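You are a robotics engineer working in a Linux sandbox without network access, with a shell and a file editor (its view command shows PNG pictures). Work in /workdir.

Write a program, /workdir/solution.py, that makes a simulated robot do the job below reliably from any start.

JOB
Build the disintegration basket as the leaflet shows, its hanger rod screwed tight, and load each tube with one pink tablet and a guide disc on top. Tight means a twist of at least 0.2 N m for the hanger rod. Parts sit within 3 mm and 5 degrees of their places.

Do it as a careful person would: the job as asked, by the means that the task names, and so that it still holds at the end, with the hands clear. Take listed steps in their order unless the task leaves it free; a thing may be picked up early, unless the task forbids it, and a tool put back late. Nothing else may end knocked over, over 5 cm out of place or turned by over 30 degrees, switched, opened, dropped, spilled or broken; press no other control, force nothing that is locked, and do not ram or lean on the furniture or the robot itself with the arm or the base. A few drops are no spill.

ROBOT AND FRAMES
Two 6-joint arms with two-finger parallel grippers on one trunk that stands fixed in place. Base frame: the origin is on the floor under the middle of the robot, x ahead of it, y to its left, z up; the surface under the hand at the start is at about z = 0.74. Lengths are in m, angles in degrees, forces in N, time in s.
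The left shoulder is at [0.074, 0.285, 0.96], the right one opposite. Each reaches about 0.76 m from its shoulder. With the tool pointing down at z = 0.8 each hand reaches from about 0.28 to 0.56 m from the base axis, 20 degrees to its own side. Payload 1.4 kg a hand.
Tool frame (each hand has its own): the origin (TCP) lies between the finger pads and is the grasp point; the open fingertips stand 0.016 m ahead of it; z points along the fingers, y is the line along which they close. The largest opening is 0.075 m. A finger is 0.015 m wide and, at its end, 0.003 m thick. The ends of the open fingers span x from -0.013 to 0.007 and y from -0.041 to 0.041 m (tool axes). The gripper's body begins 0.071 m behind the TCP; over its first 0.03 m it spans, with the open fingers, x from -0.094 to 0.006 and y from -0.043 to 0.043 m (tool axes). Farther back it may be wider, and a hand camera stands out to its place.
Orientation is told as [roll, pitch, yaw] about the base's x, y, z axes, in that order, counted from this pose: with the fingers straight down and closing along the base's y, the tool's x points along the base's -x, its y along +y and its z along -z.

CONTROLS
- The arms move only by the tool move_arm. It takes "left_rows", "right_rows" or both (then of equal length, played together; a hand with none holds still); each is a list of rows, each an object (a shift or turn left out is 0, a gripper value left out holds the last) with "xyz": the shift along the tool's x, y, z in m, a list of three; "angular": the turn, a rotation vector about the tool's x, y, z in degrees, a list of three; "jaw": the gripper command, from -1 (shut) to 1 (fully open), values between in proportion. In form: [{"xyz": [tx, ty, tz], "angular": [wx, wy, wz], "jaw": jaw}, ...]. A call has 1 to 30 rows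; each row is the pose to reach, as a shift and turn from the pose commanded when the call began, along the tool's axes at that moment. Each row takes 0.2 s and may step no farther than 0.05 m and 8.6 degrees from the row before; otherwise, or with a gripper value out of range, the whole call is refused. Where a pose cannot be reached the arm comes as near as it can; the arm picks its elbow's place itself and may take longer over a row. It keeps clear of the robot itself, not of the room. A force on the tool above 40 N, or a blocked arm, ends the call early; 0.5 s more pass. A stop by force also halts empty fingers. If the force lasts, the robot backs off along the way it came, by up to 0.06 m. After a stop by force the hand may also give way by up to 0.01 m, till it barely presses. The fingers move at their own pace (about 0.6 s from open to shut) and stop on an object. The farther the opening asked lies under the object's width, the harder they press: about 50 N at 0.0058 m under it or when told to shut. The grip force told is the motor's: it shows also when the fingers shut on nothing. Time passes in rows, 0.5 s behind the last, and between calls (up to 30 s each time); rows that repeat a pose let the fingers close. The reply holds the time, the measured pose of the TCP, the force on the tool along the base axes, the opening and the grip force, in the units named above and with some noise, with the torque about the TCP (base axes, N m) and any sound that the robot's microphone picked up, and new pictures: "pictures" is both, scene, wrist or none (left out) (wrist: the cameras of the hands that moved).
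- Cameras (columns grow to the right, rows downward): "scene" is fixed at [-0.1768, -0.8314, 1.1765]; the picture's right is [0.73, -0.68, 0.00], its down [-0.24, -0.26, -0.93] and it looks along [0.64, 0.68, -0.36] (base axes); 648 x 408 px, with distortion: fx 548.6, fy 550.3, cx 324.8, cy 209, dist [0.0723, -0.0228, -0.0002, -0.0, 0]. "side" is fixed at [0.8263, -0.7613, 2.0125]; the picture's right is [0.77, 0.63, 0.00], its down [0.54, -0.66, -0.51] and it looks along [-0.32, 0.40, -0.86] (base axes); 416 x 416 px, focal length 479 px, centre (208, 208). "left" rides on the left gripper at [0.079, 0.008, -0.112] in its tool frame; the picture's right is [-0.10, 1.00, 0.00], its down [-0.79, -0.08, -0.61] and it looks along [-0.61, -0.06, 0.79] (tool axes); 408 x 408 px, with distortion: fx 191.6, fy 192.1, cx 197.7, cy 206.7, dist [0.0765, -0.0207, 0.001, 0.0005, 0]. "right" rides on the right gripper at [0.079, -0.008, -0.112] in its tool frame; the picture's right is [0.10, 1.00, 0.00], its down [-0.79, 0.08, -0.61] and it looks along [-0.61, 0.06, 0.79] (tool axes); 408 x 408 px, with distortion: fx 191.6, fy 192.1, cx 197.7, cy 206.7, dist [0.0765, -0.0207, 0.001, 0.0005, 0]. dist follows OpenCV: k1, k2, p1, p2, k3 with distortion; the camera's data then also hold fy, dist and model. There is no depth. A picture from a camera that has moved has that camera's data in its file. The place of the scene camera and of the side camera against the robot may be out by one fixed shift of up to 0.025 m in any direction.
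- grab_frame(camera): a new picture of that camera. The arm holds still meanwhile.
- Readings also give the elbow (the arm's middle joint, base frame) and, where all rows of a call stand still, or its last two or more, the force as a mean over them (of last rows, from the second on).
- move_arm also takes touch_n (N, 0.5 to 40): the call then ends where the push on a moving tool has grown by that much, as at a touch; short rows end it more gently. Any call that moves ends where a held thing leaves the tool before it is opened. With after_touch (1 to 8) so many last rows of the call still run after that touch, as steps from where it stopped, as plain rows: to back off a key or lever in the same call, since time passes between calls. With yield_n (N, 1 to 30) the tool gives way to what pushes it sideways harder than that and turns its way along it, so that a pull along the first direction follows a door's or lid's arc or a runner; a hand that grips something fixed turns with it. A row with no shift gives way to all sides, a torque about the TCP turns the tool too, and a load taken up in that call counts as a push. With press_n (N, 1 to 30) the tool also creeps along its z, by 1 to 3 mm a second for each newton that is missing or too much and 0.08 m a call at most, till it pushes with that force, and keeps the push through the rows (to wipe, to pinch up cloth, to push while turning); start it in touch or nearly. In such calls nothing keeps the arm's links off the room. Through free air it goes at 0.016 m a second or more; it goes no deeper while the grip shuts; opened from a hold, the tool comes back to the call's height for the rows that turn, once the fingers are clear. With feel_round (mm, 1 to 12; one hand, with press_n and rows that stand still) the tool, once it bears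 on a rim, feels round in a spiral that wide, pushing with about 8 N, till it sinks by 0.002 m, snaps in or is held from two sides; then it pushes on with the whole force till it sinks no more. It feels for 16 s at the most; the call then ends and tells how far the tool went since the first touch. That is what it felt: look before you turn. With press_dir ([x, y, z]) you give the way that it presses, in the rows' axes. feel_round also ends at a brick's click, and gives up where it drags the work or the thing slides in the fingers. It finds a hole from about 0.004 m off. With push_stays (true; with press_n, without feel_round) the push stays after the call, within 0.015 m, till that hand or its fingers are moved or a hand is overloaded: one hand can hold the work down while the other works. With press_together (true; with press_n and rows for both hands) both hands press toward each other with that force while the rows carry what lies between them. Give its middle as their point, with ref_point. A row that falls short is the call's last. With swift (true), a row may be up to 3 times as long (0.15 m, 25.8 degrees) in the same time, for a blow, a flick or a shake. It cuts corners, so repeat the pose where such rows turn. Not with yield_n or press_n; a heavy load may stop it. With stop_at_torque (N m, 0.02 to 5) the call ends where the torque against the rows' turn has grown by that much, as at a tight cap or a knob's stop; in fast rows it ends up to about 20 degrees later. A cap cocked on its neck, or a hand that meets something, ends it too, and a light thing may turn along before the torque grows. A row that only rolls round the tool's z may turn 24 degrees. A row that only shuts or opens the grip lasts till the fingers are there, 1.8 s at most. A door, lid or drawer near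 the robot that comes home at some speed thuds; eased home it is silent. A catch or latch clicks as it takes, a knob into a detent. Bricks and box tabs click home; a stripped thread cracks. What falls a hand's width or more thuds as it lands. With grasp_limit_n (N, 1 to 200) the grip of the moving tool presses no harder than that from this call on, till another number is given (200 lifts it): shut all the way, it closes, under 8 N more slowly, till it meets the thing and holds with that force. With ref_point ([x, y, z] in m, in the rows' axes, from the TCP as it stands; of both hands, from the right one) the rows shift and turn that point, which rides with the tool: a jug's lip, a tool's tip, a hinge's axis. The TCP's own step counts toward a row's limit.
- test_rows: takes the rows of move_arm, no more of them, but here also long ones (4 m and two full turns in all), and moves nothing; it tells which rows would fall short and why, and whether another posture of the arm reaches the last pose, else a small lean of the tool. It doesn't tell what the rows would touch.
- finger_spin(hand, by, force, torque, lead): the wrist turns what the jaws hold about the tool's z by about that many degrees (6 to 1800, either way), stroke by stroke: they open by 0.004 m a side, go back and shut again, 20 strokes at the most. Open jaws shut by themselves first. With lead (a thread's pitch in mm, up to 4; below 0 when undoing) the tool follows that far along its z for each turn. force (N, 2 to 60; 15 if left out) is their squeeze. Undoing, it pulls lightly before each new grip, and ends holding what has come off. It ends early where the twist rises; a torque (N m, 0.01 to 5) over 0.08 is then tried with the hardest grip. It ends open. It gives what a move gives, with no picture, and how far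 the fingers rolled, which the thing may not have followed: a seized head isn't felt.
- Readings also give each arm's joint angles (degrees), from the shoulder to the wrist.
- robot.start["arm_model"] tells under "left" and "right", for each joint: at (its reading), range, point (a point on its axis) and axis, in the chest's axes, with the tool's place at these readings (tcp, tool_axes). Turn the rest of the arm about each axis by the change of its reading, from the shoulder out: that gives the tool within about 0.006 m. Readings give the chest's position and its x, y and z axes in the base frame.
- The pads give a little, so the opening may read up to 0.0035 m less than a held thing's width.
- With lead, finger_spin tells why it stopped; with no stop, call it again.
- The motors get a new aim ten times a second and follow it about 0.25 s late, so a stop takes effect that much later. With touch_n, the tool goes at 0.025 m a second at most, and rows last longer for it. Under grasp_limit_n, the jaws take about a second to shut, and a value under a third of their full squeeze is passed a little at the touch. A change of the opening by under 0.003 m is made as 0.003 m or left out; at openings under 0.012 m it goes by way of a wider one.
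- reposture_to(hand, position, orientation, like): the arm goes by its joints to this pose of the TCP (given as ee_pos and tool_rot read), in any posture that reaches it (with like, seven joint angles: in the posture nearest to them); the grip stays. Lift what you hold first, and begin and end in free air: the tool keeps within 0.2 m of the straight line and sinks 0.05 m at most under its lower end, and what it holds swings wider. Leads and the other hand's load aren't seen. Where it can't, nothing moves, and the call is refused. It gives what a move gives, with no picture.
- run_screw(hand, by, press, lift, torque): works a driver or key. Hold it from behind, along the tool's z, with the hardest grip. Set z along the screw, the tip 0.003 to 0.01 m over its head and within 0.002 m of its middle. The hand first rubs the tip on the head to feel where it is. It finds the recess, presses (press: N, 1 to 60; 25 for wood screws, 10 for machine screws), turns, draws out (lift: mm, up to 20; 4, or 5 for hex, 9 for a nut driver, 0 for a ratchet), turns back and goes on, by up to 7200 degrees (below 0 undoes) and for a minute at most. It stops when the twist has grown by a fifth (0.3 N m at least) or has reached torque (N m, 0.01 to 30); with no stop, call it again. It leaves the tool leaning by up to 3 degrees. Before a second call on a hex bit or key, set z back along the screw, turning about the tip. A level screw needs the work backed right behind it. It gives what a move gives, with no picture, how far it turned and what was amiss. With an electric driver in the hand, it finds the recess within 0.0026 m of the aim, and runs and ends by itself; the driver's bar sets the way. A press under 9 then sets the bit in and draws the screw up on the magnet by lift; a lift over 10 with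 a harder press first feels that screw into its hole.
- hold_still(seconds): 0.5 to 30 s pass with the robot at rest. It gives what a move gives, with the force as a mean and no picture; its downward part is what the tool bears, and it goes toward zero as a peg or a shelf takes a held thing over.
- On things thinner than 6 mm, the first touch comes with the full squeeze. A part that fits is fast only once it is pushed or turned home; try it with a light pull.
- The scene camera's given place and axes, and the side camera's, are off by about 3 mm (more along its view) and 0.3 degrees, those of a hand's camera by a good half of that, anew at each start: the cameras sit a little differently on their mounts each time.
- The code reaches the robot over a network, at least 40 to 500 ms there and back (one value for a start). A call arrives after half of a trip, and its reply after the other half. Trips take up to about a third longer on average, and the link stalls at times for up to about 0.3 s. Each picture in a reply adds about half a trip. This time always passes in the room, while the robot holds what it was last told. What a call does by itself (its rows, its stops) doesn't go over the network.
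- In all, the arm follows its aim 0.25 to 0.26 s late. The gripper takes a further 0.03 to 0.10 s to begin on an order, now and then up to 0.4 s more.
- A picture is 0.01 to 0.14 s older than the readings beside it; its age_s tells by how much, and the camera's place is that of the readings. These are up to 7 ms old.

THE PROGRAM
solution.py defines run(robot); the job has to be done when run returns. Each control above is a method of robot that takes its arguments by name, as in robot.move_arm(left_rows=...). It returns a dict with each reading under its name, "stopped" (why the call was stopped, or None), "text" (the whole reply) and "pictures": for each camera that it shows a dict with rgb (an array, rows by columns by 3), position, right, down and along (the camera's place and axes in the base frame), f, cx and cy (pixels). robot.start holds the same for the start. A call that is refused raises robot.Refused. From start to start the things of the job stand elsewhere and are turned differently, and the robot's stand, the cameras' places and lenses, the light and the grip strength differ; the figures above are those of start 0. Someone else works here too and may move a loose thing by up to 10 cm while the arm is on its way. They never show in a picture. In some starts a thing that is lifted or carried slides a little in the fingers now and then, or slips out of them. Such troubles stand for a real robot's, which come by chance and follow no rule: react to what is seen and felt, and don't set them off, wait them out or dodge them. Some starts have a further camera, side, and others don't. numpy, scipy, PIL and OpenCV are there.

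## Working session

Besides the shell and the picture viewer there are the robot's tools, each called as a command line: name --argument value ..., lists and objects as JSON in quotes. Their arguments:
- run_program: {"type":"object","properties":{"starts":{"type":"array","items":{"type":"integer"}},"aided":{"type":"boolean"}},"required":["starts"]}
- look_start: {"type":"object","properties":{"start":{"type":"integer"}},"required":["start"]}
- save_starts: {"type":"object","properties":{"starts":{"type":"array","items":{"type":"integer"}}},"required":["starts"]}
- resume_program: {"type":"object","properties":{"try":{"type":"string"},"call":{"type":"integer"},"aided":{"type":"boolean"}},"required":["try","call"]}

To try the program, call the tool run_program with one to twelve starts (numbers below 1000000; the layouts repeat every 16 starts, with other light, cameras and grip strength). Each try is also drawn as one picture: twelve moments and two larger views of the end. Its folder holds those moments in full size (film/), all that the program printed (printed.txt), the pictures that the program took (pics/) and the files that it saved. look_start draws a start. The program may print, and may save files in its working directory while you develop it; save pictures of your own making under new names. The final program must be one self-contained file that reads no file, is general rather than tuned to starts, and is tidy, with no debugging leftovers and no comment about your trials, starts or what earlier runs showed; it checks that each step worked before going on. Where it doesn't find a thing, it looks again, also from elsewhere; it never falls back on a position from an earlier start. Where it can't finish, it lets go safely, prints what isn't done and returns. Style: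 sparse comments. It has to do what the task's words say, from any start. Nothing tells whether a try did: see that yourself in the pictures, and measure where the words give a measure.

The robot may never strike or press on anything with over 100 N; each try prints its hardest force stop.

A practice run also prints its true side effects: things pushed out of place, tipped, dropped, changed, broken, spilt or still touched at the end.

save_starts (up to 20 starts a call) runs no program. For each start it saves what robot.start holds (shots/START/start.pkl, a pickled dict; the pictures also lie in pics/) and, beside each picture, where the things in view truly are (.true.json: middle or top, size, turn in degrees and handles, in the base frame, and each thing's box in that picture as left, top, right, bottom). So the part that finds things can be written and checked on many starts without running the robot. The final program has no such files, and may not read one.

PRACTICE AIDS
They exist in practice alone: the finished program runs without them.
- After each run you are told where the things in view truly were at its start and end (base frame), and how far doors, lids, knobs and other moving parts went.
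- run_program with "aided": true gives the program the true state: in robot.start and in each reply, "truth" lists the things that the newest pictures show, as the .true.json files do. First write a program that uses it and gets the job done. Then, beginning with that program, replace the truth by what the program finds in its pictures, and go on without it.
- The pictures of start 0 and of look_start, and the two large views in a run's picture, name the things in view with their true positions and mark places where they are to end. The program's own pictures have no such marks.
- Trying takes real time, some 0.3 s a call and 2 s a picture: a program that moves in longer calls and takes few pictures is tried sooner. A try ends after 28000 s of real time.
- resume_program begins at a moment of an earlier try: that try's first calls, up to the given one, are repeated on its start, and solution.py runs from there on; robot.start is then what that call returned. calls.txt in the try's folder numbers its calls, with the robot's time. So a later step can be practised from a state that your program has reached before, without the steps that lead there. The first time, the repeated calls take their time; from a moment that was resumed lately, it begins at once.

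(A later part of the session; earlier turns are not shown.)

View /workdir/v/a.png

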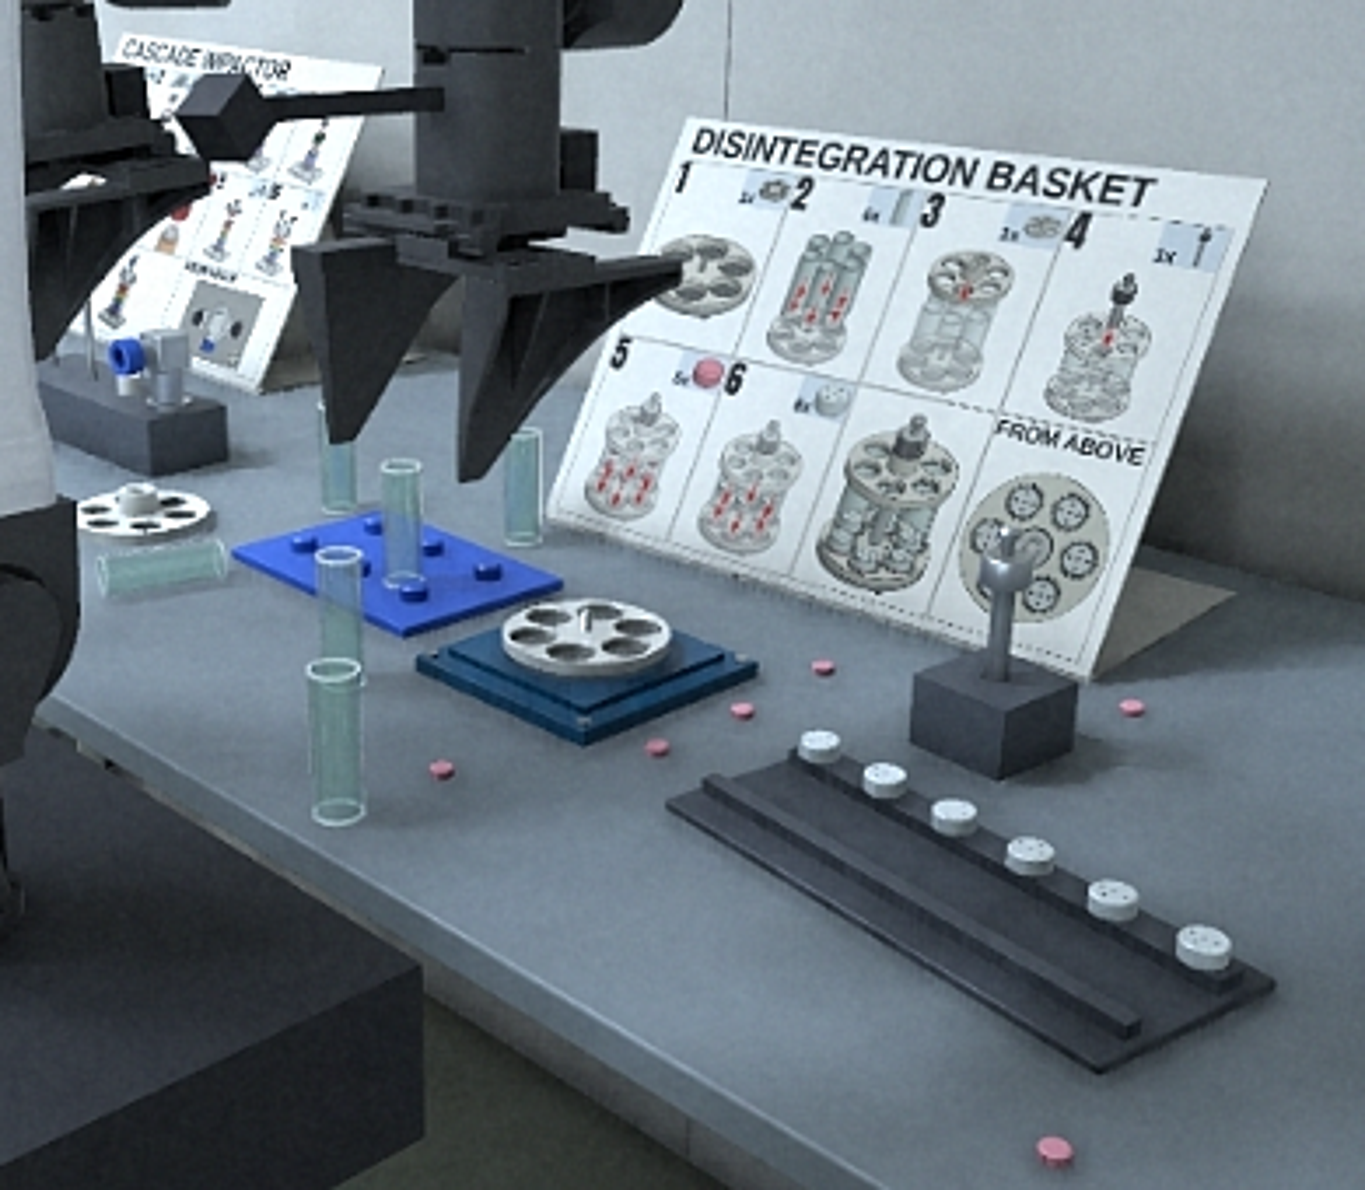

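View /workdir/v/b.png

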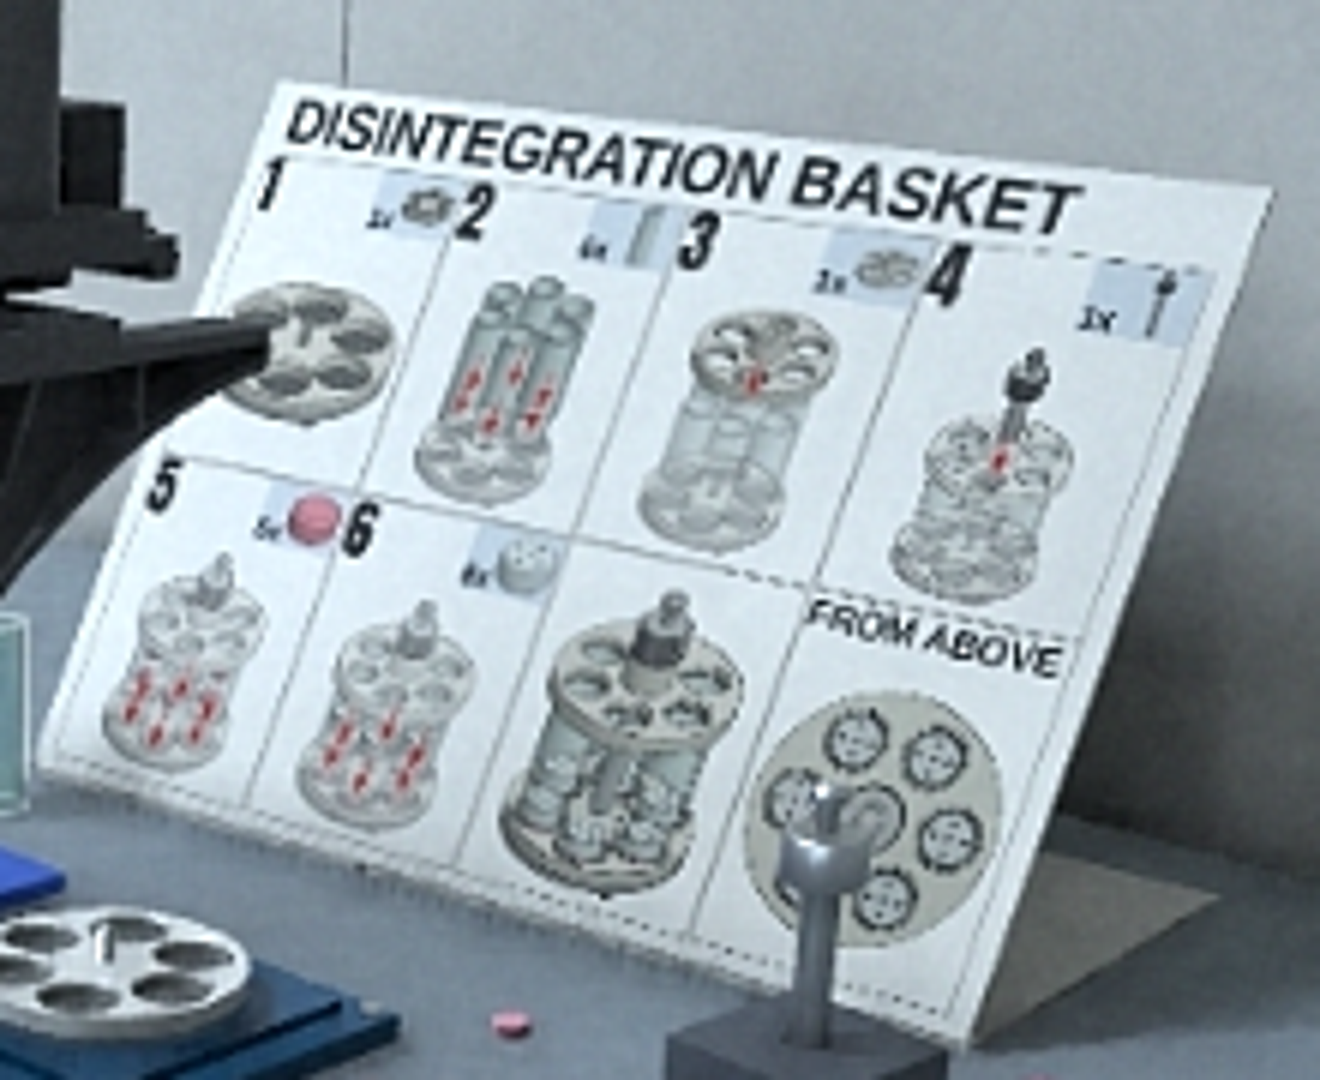

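View /workdir/v/c.png

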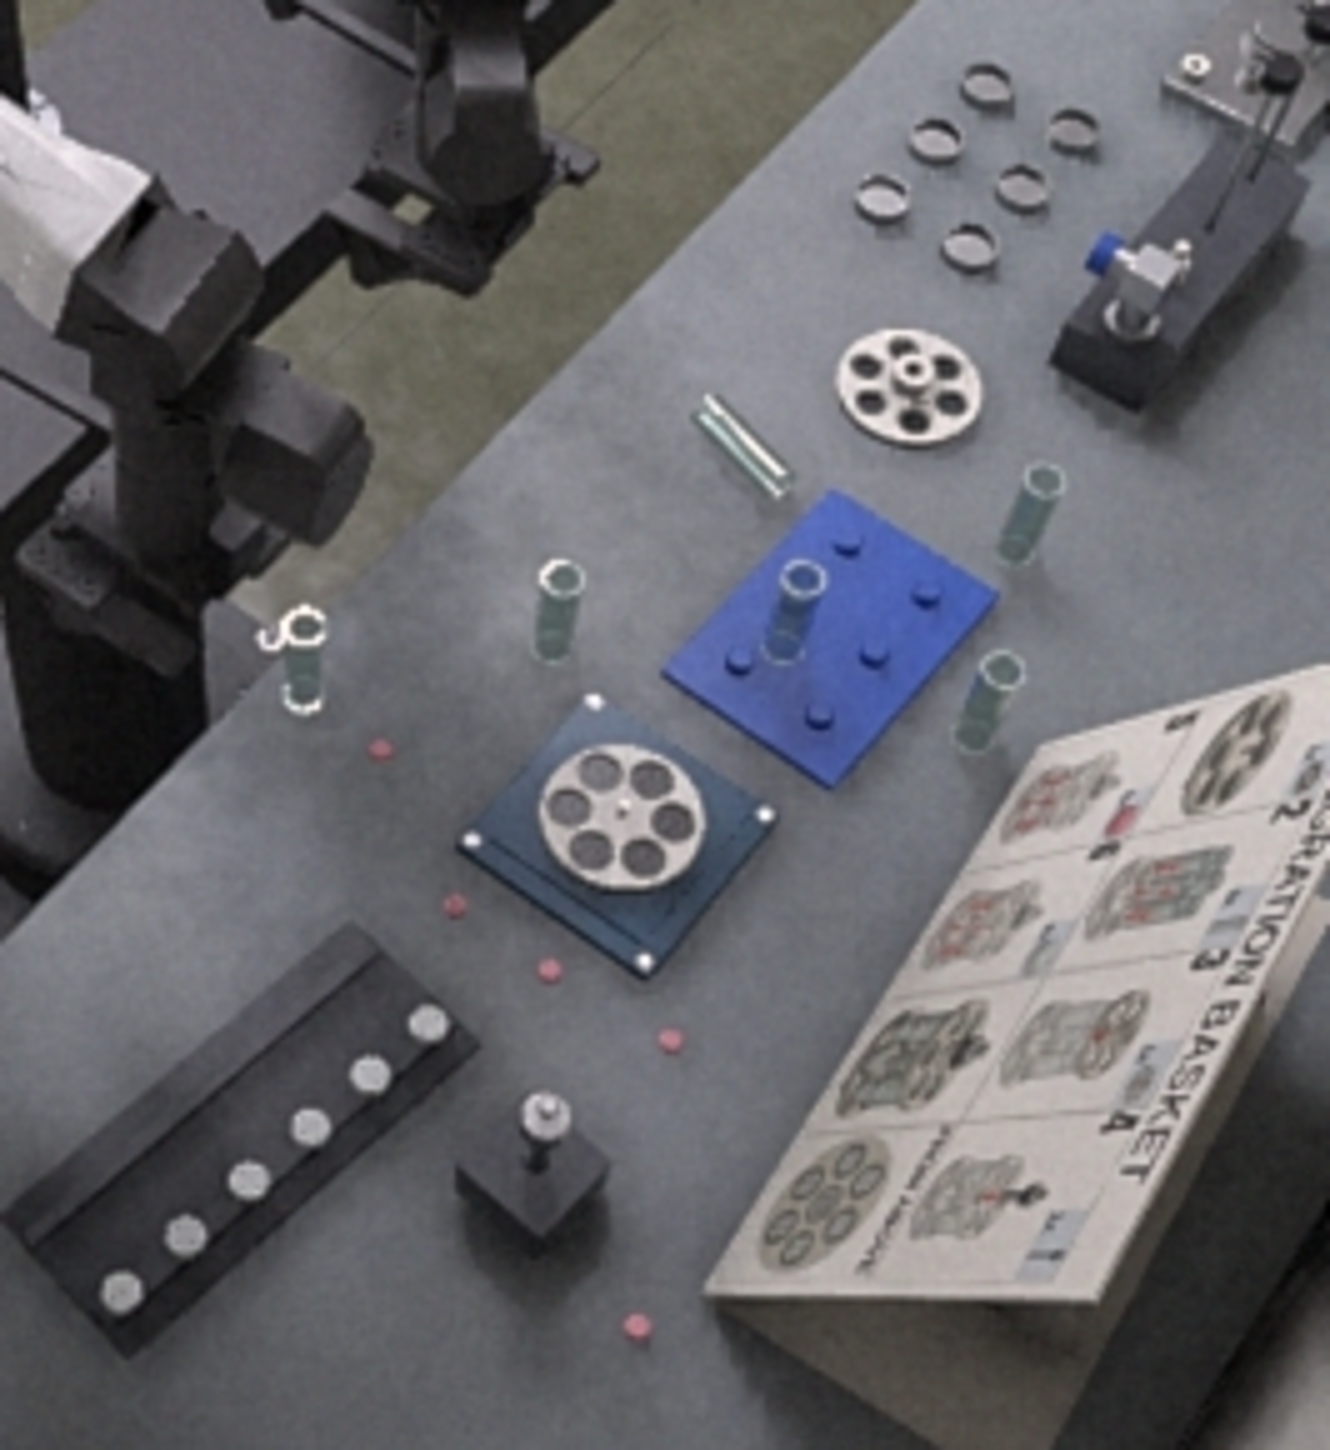

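```bash
cd /workdir; python3 -c "
from PIL import Image
import os
for g in range(4):
    W=Image.new('RGB',(648*2*1,408*2))
    for k in range(4):
        s=g*4+k
        W.paste(Image.open(f'shots/{s}/pics/000_scene.png'),((k%2)*648,(k//2)*408))
    W.resize((int(W.width*1.4),int(W.height*1.4)),Image.BICUBIC).save(f'v/sc{g}.png')
"; ls shots/*/pics/*side.png; python3 -c "
import pickle,numpy as np
for s in range(16):
    d=pickle.load(open(f'shots/{s}/start.pkl','rb'))
    print(s,d['left_ee_pos'],d['right_ee_pos'],d['chest position'],d['left_tool_rot'],d['right_tool_rot'])
    for c,p in d['pictures'].items():
        print('   ',c,p['position'],p['along'],p['f'],p['cx'],p['cy'],p['rgb'].shape,p.get('dist'))
"
```

```text
shots/0/pics/000_side.png
shots/1/pics/000_side.png
shots/10/pics/000_side.png
shots/11/pics/000_side.png
shots/12/pics/000_side.png
shots/13/pics/000_side.png
shots/14/pics/000_side.png
shots/15/pics/000_side.png
shots/2/pics/000_side.png
shots/3/pics/000_side.png
shots/4/pics/000_side.png
shots/5/pics/000_side.png
shots/6/pics/000_side.png
shots/7/pics/000_side.png
shots/8/pics/000_side.png
shots/9/pics/000_side.png
0 [0.2724, 0.0256, 0.9708] [0.2964, -0.2612, 0.9704] [0.0001, 0.0002, 0.9602] [0.0, -0.3, -0.2] [0.2, -0.2, -0.1]
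    scene [-0.1768 -0.8314  1.1765] [ 0.6363  0.6832 -0.3583] 548.6 324.8 209.0 (408, 648, 3) [ 0.0723 -0.0228 -0.0002 -0.      0.    ]
    right [ 0.2166 -0.2698  1.0815] [ 0.6121  0.0604 -0.7884] 191.6 197.7 206.7 (408, 408, 3) [ 0.0765 -0.0207  0.001   0.0005  0.    ]
    left [0.1926 0.0337 1.0834] [ 0.6133 -0.0627 -0.7873] 191.6 197.7 206.7 (408, 408, 3) [ 0.0765 -0.0207  0.001   0.0005  0.    ]
    side [ 0.8263 -0.7613  2.0125] [-0.3245  0.3964 -0.8588] 479.2 208.0 208.0 (416, 416, 3) None
1 [0.2723, 0.0313, 0.971] [0.3144, -0.2379, 0.9703] [0.0002, -0.0, 0.96] [-0.2, -0.4, -0.2] [0.3, 0.0, 0.0]
    scene [0.0661 0.7763 1.2573] [ 0.3643 -0.823  -0.4359] 542.2 324.8 209.0 (408, 648, 3) [ 0.0723 -0.0228 -0.0002 -0.      0.    ]
    right [ 0.2364 -0.2462  1.0817] [ 0.6092  0.0628 -0.7906] 191.6 197.7 206.7 (408, 408, 3) [ 0.0765 -0.0207  0.001   0.0005  0.    ]
    left [0.1923 0.0398 1.0835] [ 0.6149 -0.0652 -0.7859] 191.6 197.7 206.7 (408, 408, 3) [ 0.0765 -0.0207  0.001   0.0005  0.    ]
    side [ 0.7648 -0.467   1.5559] [-0.3745  0.4859 -0.7897] 370.9 208.0 208.0 (416, 416, 3) None
2 [0.2694, 0.0511, 0.9707] [0.3404, -0.199, 0.9696] [0.0, 0.0001, 0.9599] [-0.1, -0.3, -0.2] [0.2, 0.3, 0.0]
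    scene [-0.049  -0.7195  1.106 ] [ 0.4972  0.8176 -0.2903] 532.5 324.8 209.0 (408, 648, 3) [ 0.0723 -0.0228 -0.0002 -0.      0.    ]
    right [ 0.2623 -0.2066  1.0817] [ 0.6059  0.063  -0.793 ] 191.6 197.7 206.7 (408, 408, 3) [ 0.0765 -0.0207  0.001   0.0005  0.    ]
    left [0.1894 0.0591 1.0832] [ 0.6142 -0.0622 -0.7866] 191.6 197.7 206.7 (408, 408, 3) [ 0.0765 -0.0207  0.001   0.0005  0.    ]
    side [0.5745 0.5604 1.5104] [-0.2109 -0.5555 -0.8043] 415.9 208.0 208.0 (416, 416, 3) None
3 [0.2657, 0.0608, 0.9713] [0.3442, -0.1963, 0.9694] [-0.0, 0.0, 0.9599] [-0.6, 0.0, -0.2] [0.4, -0.3, -0.3]
    scene [-0.0483 -0.7502  1.2896] [ 0.5482  0.6805 -0.4863] 531.8 324.8 209.0 (408, 648, 3) [ 0.0723 -0.0228 -0.0002 -0.      0.    ]
    right [ 0.2647 -0.2038  1.0805] [ 0.6146  0.0619 -0.7865] 191.6 197.7 206.7 (408, 408, 3) [ 0.0765 -0.0207  0.001   0.0005  0.    ]
    left [0.187  0.0699 1.0842] [ 0.6093 -0.0694 -0.7899] 191.6 197.7 206.7 (408, 408, 3) [ 0.0765 -0.0207  0.001   0.0005  0.    ]
    side [0.5683 0.6431 1.4965] [-0.1591 -0.6748 -0.7207] 395.9 208.0 208.0 (416, 416, 3) None
4 [0.3203, 0.232, 1.03] [0.2651, -0.0642, 0.9695] [-0.0, -0.0002, 0.96] [0.2, -0.2, 0.0] [-0.3, 0.1, 0.2]
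    scene [0.1327 0.9286 1.1094] [ 0.3374 -0.8941 -0.2944] 533.3 324.8 209.0 (408, 648, 3) [ 0.0723 -0.0228 -0.0002 -0.      0.    ]
    right [ 0.1862 -0.0719  1.0814] [ 0.6068  0.0565 -0.7928] 191.6 197.7 206.7 (408, 408, 3) [ 0.0765 -0.0207  0.001   0.0005  0.    ]
    left [0.2411 0.2393 1.1426] [ 0.611  -0.058  -0.7895] 191.6 197.7 206.7 (408, 408, 3) [ 0.0765 -0.0207  0.001   0.0005  0.    ]
    side [0.4971 1.1212 1.6094] [-0.0979 -0.766  -0.6353] 552.0 208.0 208.0 (416, 416, 3) None
5 [0.268, 0.047, 1.0068] [0.331, -0.2147, 0.97] [-0.0001, 0.0001, 0.96] [-0.5, 0.1, -0.1] [0.1, 0.2, 0.0]
    scene [-0.0113 -0.7995  1.0544] [ 0.5662  0.7847 -0.2522] 498.5 324.8 209.0 (408, 648, 3) [ 0.0723 -0.0228 -0.0002 -0.      0.    ]
    right [ 0.2522 -0.2234  1.0814] [ 0.6058  0.0602 -0.7933] 191.6 197.7 206.7 (408, 408, 3) [ 0.0765 -0.0207  0.001   0.0005  0.    ]
    left [0.1895 0.0559 1.1203] [ 0.6066 -0.0687 -0.792 ] 191.6 197.7 206.7 (408, 408, 3) [ 0.0765 -0.0207  0.001   0.0005  0.    ]
    side [ 0.7046 -0.5726  1.6271] [-0.2224  0.5288 -0.8191] 394.0 208.0 208.0 (416, 416, 3) None
6 [0.3099, 0.1265, 0.9707] [0.2695, -0.4545, 0.9685] [0.0, 0.0, 0.9601] [0.2, -0.1, 0.0] [-0.7, 0.2, -0.1]
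    scene [0.2313 0.0502 1.7888] [ 0.1953 -0.0792 -0.9775] 461.8 324.8 209.0 (408, 648, 3) [ 0.0723 -0.0228 -0.0002 -0.      0.    ]
    right [ 0.19   -0.4603  1.0801] [ 0.6074  0.0473 -0.793 ] 191.6 197.7 206.7 (408, 408, 3) [ 0.0765 -0.0207  0.001   0.0005  0.    ]
    left [0.231  0.1337 1.0836] [ 0.6109 -0.0582 -0.7896] 191.6 197.7 206.7 (408, 408, 3) [ 0.0765 -0.0207  0.001   0.0005  0.    ]
    side [ 0.5351 -0.6791  1.5096] [-0.0904  0.6857 -0.7223] 398.4 208.0 208.0 (416, 416, 3) None
7 [0.3108, 0.1268, 0.9744] [0.3048, -0.1351, 0.9698] [-0.0, -0.0, 0.9601] [0.2, -0.5, -0.8] [0.4, 0.0, 0.1]
    scene [-0.0258  0.9235  1.0925] [ 0.5496 -0.7962 -0.253 ] 548.6 324.8 209.0 (408, 648, 3) [ 0.0723 -0.0228 -0.0002 -0.      0.    ]
    right [ 0.2267 -0.1439  1.0812] [ 0.6092  0.0654 -0.7903] 191.6 197.7 206.7 (408, 408, 3) [ 0.0765 -0.0207  0.001   0.0005  0.    ]
    left [0.2307 0.1354 1.0867] [ 0.6152 -0.067  -0.7855] 191.6 197.7 206.7 (408, 408, 3) [ 0.0765 -0.0207  0.001   0.0005  0.    ]
    side [-0.1668  1.4524  1.7648] [ 0.3779 -0.7413 -0.5547] 571.5 208.0 208.0 (416, 416, 3) None
8 [0.2861, 0.4244, 0.9677] [0.2878, -0.17, 1.0313] [-0.0001, 0.0001, 0.9601] [1.0, 0.2, 0.1] [0.3, 0.0, -0.1]
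    scene [-0.0608 -0.7785  1.1473] [ 0.5588  0.7666 -0.3163] 548.6 324.8 209.0 (408, 648, 3) [ 0.0723 -0.0228 -0.0002 -0.      0.    ]
    right [ 0.2084 -0.1788  1.1425] [ 0.6102  0.0629 -0.7898] 191.6 197.7 206.7 (408, 408, 3) [ 0.0765 -0.0207  0.001   0.0005  0.    ]
    left [0.2075 0.4303 1.0813] [ 0.6073 -0.0449 -0.7932] 191.6 197.7 206.7 (408, 408, 3) [ 0.0765 -0.0207  0.001   0.0005  0.    ]
    side [0.8171 0.4849 1.5959] [-0.348  -0.5273 -0.7751] 502.0 208.0 208.0 (416, 416, 3) None
9 [0.2869, 0.424, 0.9684] [0.3167, -0.2357, 1.0254] [-0.0, -0.0001, 0.96] [0.9, 0.2, 0.1] [0.4, 0.0, 0.0]
    scene [ 0.0925 -0.7295  1.4476] [ 0.4251  0.5766 -0.6977] 516.0 324.8 209.0 (408, 648, 3) [ 0.0723 -0.0228 -0.0002 -0.      0.    ]
    right [ 0.238  -0.2434  1.1364] [ 0.6094  0.0666 -0.79  ] 191.6 197.7 206.7 (408, 408, 3) [ 0.0765 -0.0207  0.001   0.0005  0.    ]
    left [0.2082 0.4297 1.0819] [ 0.6065 -0.0447 -0.7938] 191.6 197.7 206.7 (408, 408, 3) [ 0.0765 -0.0207  0.001   0.0005  0.    ]
    side [0.053  0.4293 1.6128] [ 0.4479 -0.5066 -0.7367] 358.4 208.0 208.0 (416, 416, 3) None
10 [0.2702, 0.0451, 0.9706] [0.3497, -0.2612, 0.97] [0.0001, -0.0001, 0.9601] [-0.1, -0.3, -0.2] [0.2, 0.3, 0.0]
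    scene [0.0728 0.7961 1.1516] [ 0.3435 -0.8728 -0.3467] 517.3 324.8 209.0 (408, 648, 3) [ 0.0723 -0.0228 -0.0002 -0.      0.    ]
    right [ 0.2703 -0.2696  1.0818] [ 0.6054  0.0639 -0.7933] 191.6 197.7 206.7 (408, 408, 3) [ 0.0765 -0.0207  0.001   0.0005  0.    ]
    left [0.1905 0.0536 1.0834] [ 0.6132 -0.0619 -0.7876] 191.6 197.7 206.7 (408, 408, 3) [ 0.0765 -0.0207  0.001   0.0005  0.    ]
    side [ 0.6743 -0.6872  1.3507] [-0.3534  0.6999 -0.6207] 446.0 208.0 208.0 (416, 416, 3) None
11 [0.3143, 0.1044, 0.9698] [0.3086, -0.1254, 0.9699] [0.0001, 0.0001, 0.9601] [0.5, 1.0, -0.2] [0.3, 0.1, 0.1]
    scene [0.1392 0.7375 1.0621] [ 0.376  -0.892  -0.2511] 515.3 324.8 209.0 (408, 648, 3) [ 0.0723 -0.0228 -0.0002 -0.      0.    ]
    right [ 0.2292 -0.1338  1.0814] [ 0.6071  0.0667 -0.7918] 191.6 197.7 206.7 (408, 408, 3) [ 0.0765 -0.0207  0.001   0.0005  0.    ]
    left [0.2375 0.1113 1.084 ] [ 0.5945 -0.0535 -0.8023] 191.6 197.7 206.7 (408, 408, 3) [ 0.0765 -0.0207  0.001   0.0005  0.    ]
    side [ 0.086  -0.7054  1.4028] [ 0.4253  0.6282 -0.6515] 477.6 208.0 208.0 (416, 416, 3) None
12 [0.273, 0.0202, 0.9713] [0.3032, -0.2521, 1.0306] [0.0, -0.0001, 0.9599] [-0.1, -0.3, -0.2] [0.4, 0.1, -0.1]
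    scene [0.1375 0.724  1.0544] [ 0.3624 -0.9075 -0.2126] 548.6 324.8 209.0 (408, 648, 3) [ 0.0723 -0.0228 -0.0002 -0.      0.    ]
    right [ 0.2239 -0.2606  1.1419] [ 0.6065  0.0632 -0.7925] 191.6 197.7 206.7 (408, 408, 3) [ 0.0765 -0.0207  0.001   0.0005  0.    ]
    left [0.1937 0.0285 1.084 ] [ 0.6123 -0.064  -0.788 ] 191.6 197.7 206.7 (408, 408, 3) [ 0.0765 -0.0207  0.001   0.0005  0.    ]
    side [ 0.6525 -0.6312  1.6085] [-0.2786  0.4837 -0.8297] 458.8 208.0 208.0 (416, 416, 3) None
13 [0.247, 0.4757, 1.0223] [0.2724, -0.4459, 0.967] [0.0001, 0.0001, 0.96] [1.0, 0.1, 0.2] [-0.8, -0.1, -0.2]
    scene [0.5832 0.9183 1.2655] [-0.1175 -0.8585 -0.4992] 465.5 324.8 209.0 (408, 648, 3) [ 0.0723 -0.0228 -0.0002 -0.      0.    ]
    right [ 0.1927 -0.4514  1.0785] [ 0.6101  0.0458 -0.791 ] 191.6 197.7 206.7 (408, 408, 3) [ 0.0765 -0.0207  0.001   0.0005  0.    ]
    left [0.1683 0.4811 1.1355] [ 0.6085 -0.0433 -0.7924] 191.6 197.7 206.7 (408, 408, 3) [ 0.0765 -0.0207  0.001   0.0005  0.    ]
    side [0.2786 0.0223 1.8697] [ 0.1809  0.0552 -0.9819] 497.8 208.0 208.0 (416, 416, 3) None
14 [0.2705, 0.0442, 0.9711] [0.3457, -0.1924, 0.9697] [0.0001, 0.0, 0.9601] [-0.1, -0.4, -0.1] [-0.2, 0.0, -0.1]
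    scene [0.1627 0.8244 1.1083] [ 0.3111 -0.9113 -0.2696] 548.6 324.8 209.0 (408, 648, 3) [ 0.0723 -0.0228 -0.0002 -0.      0.    ]
    right [ 0.2662 -0.2005  1.0808] [ 0.6096  0.0552 -0.7908] 191.6 197.7 206.7 (408, 408, 3) [ 0.0765 -0.0207  0.001   0.0005  0.    ]
    left [0.1908 0.0525 1.0838] [ 0.6144 -0.0628 -0.7864] 191.6 197.7 206.7 (408, 408, 3) [ 0.0765 -0.0207  0.001   0.0005  0.    ]
    side [0.7356 0.5222 1.4851] [-0.3615 -0.5499 -0.7529] 426.7 208.0 208.0 (416, 416, 3) None
15 [0.321, 0.093, 0.9692] [0.2968, -0.1525, 1.0011] [0.0002, 0.0001, 0.96] [0.7, 0.4, 0.1] [0.1, 0.2, 0.0]
    scene [0.7662 0.8464 1.1151] [-0.2728 -0.9193 -0.2836] 548.6 324.8 209.0 (408, 648, 3) [ 0.0723 -0.0228 -0.0002 -0.      0.    ]
    right [ 0.2181 -0.1611  1.1132] [ 0.6063  0.0626 -0.7928] 191.6 197.7 206.7 (408, 408, 3) [ 0.0765 -0.0207  0.001   0.0005  0.    ]
    left [0.2429 0.0993 1.0827] [ 0.6037 -0.0479 -0.7958] 191.6 197.7 206.7 (408, 408, 3) [ 0.0765 -0.0207  0.001   0.0005  0.    ]
    side [0.7117 0.9396 1.7193] [-0.161  -0.7064 -0.6893] 502.6 208.0 208.0 (416, 416, 3) None
```

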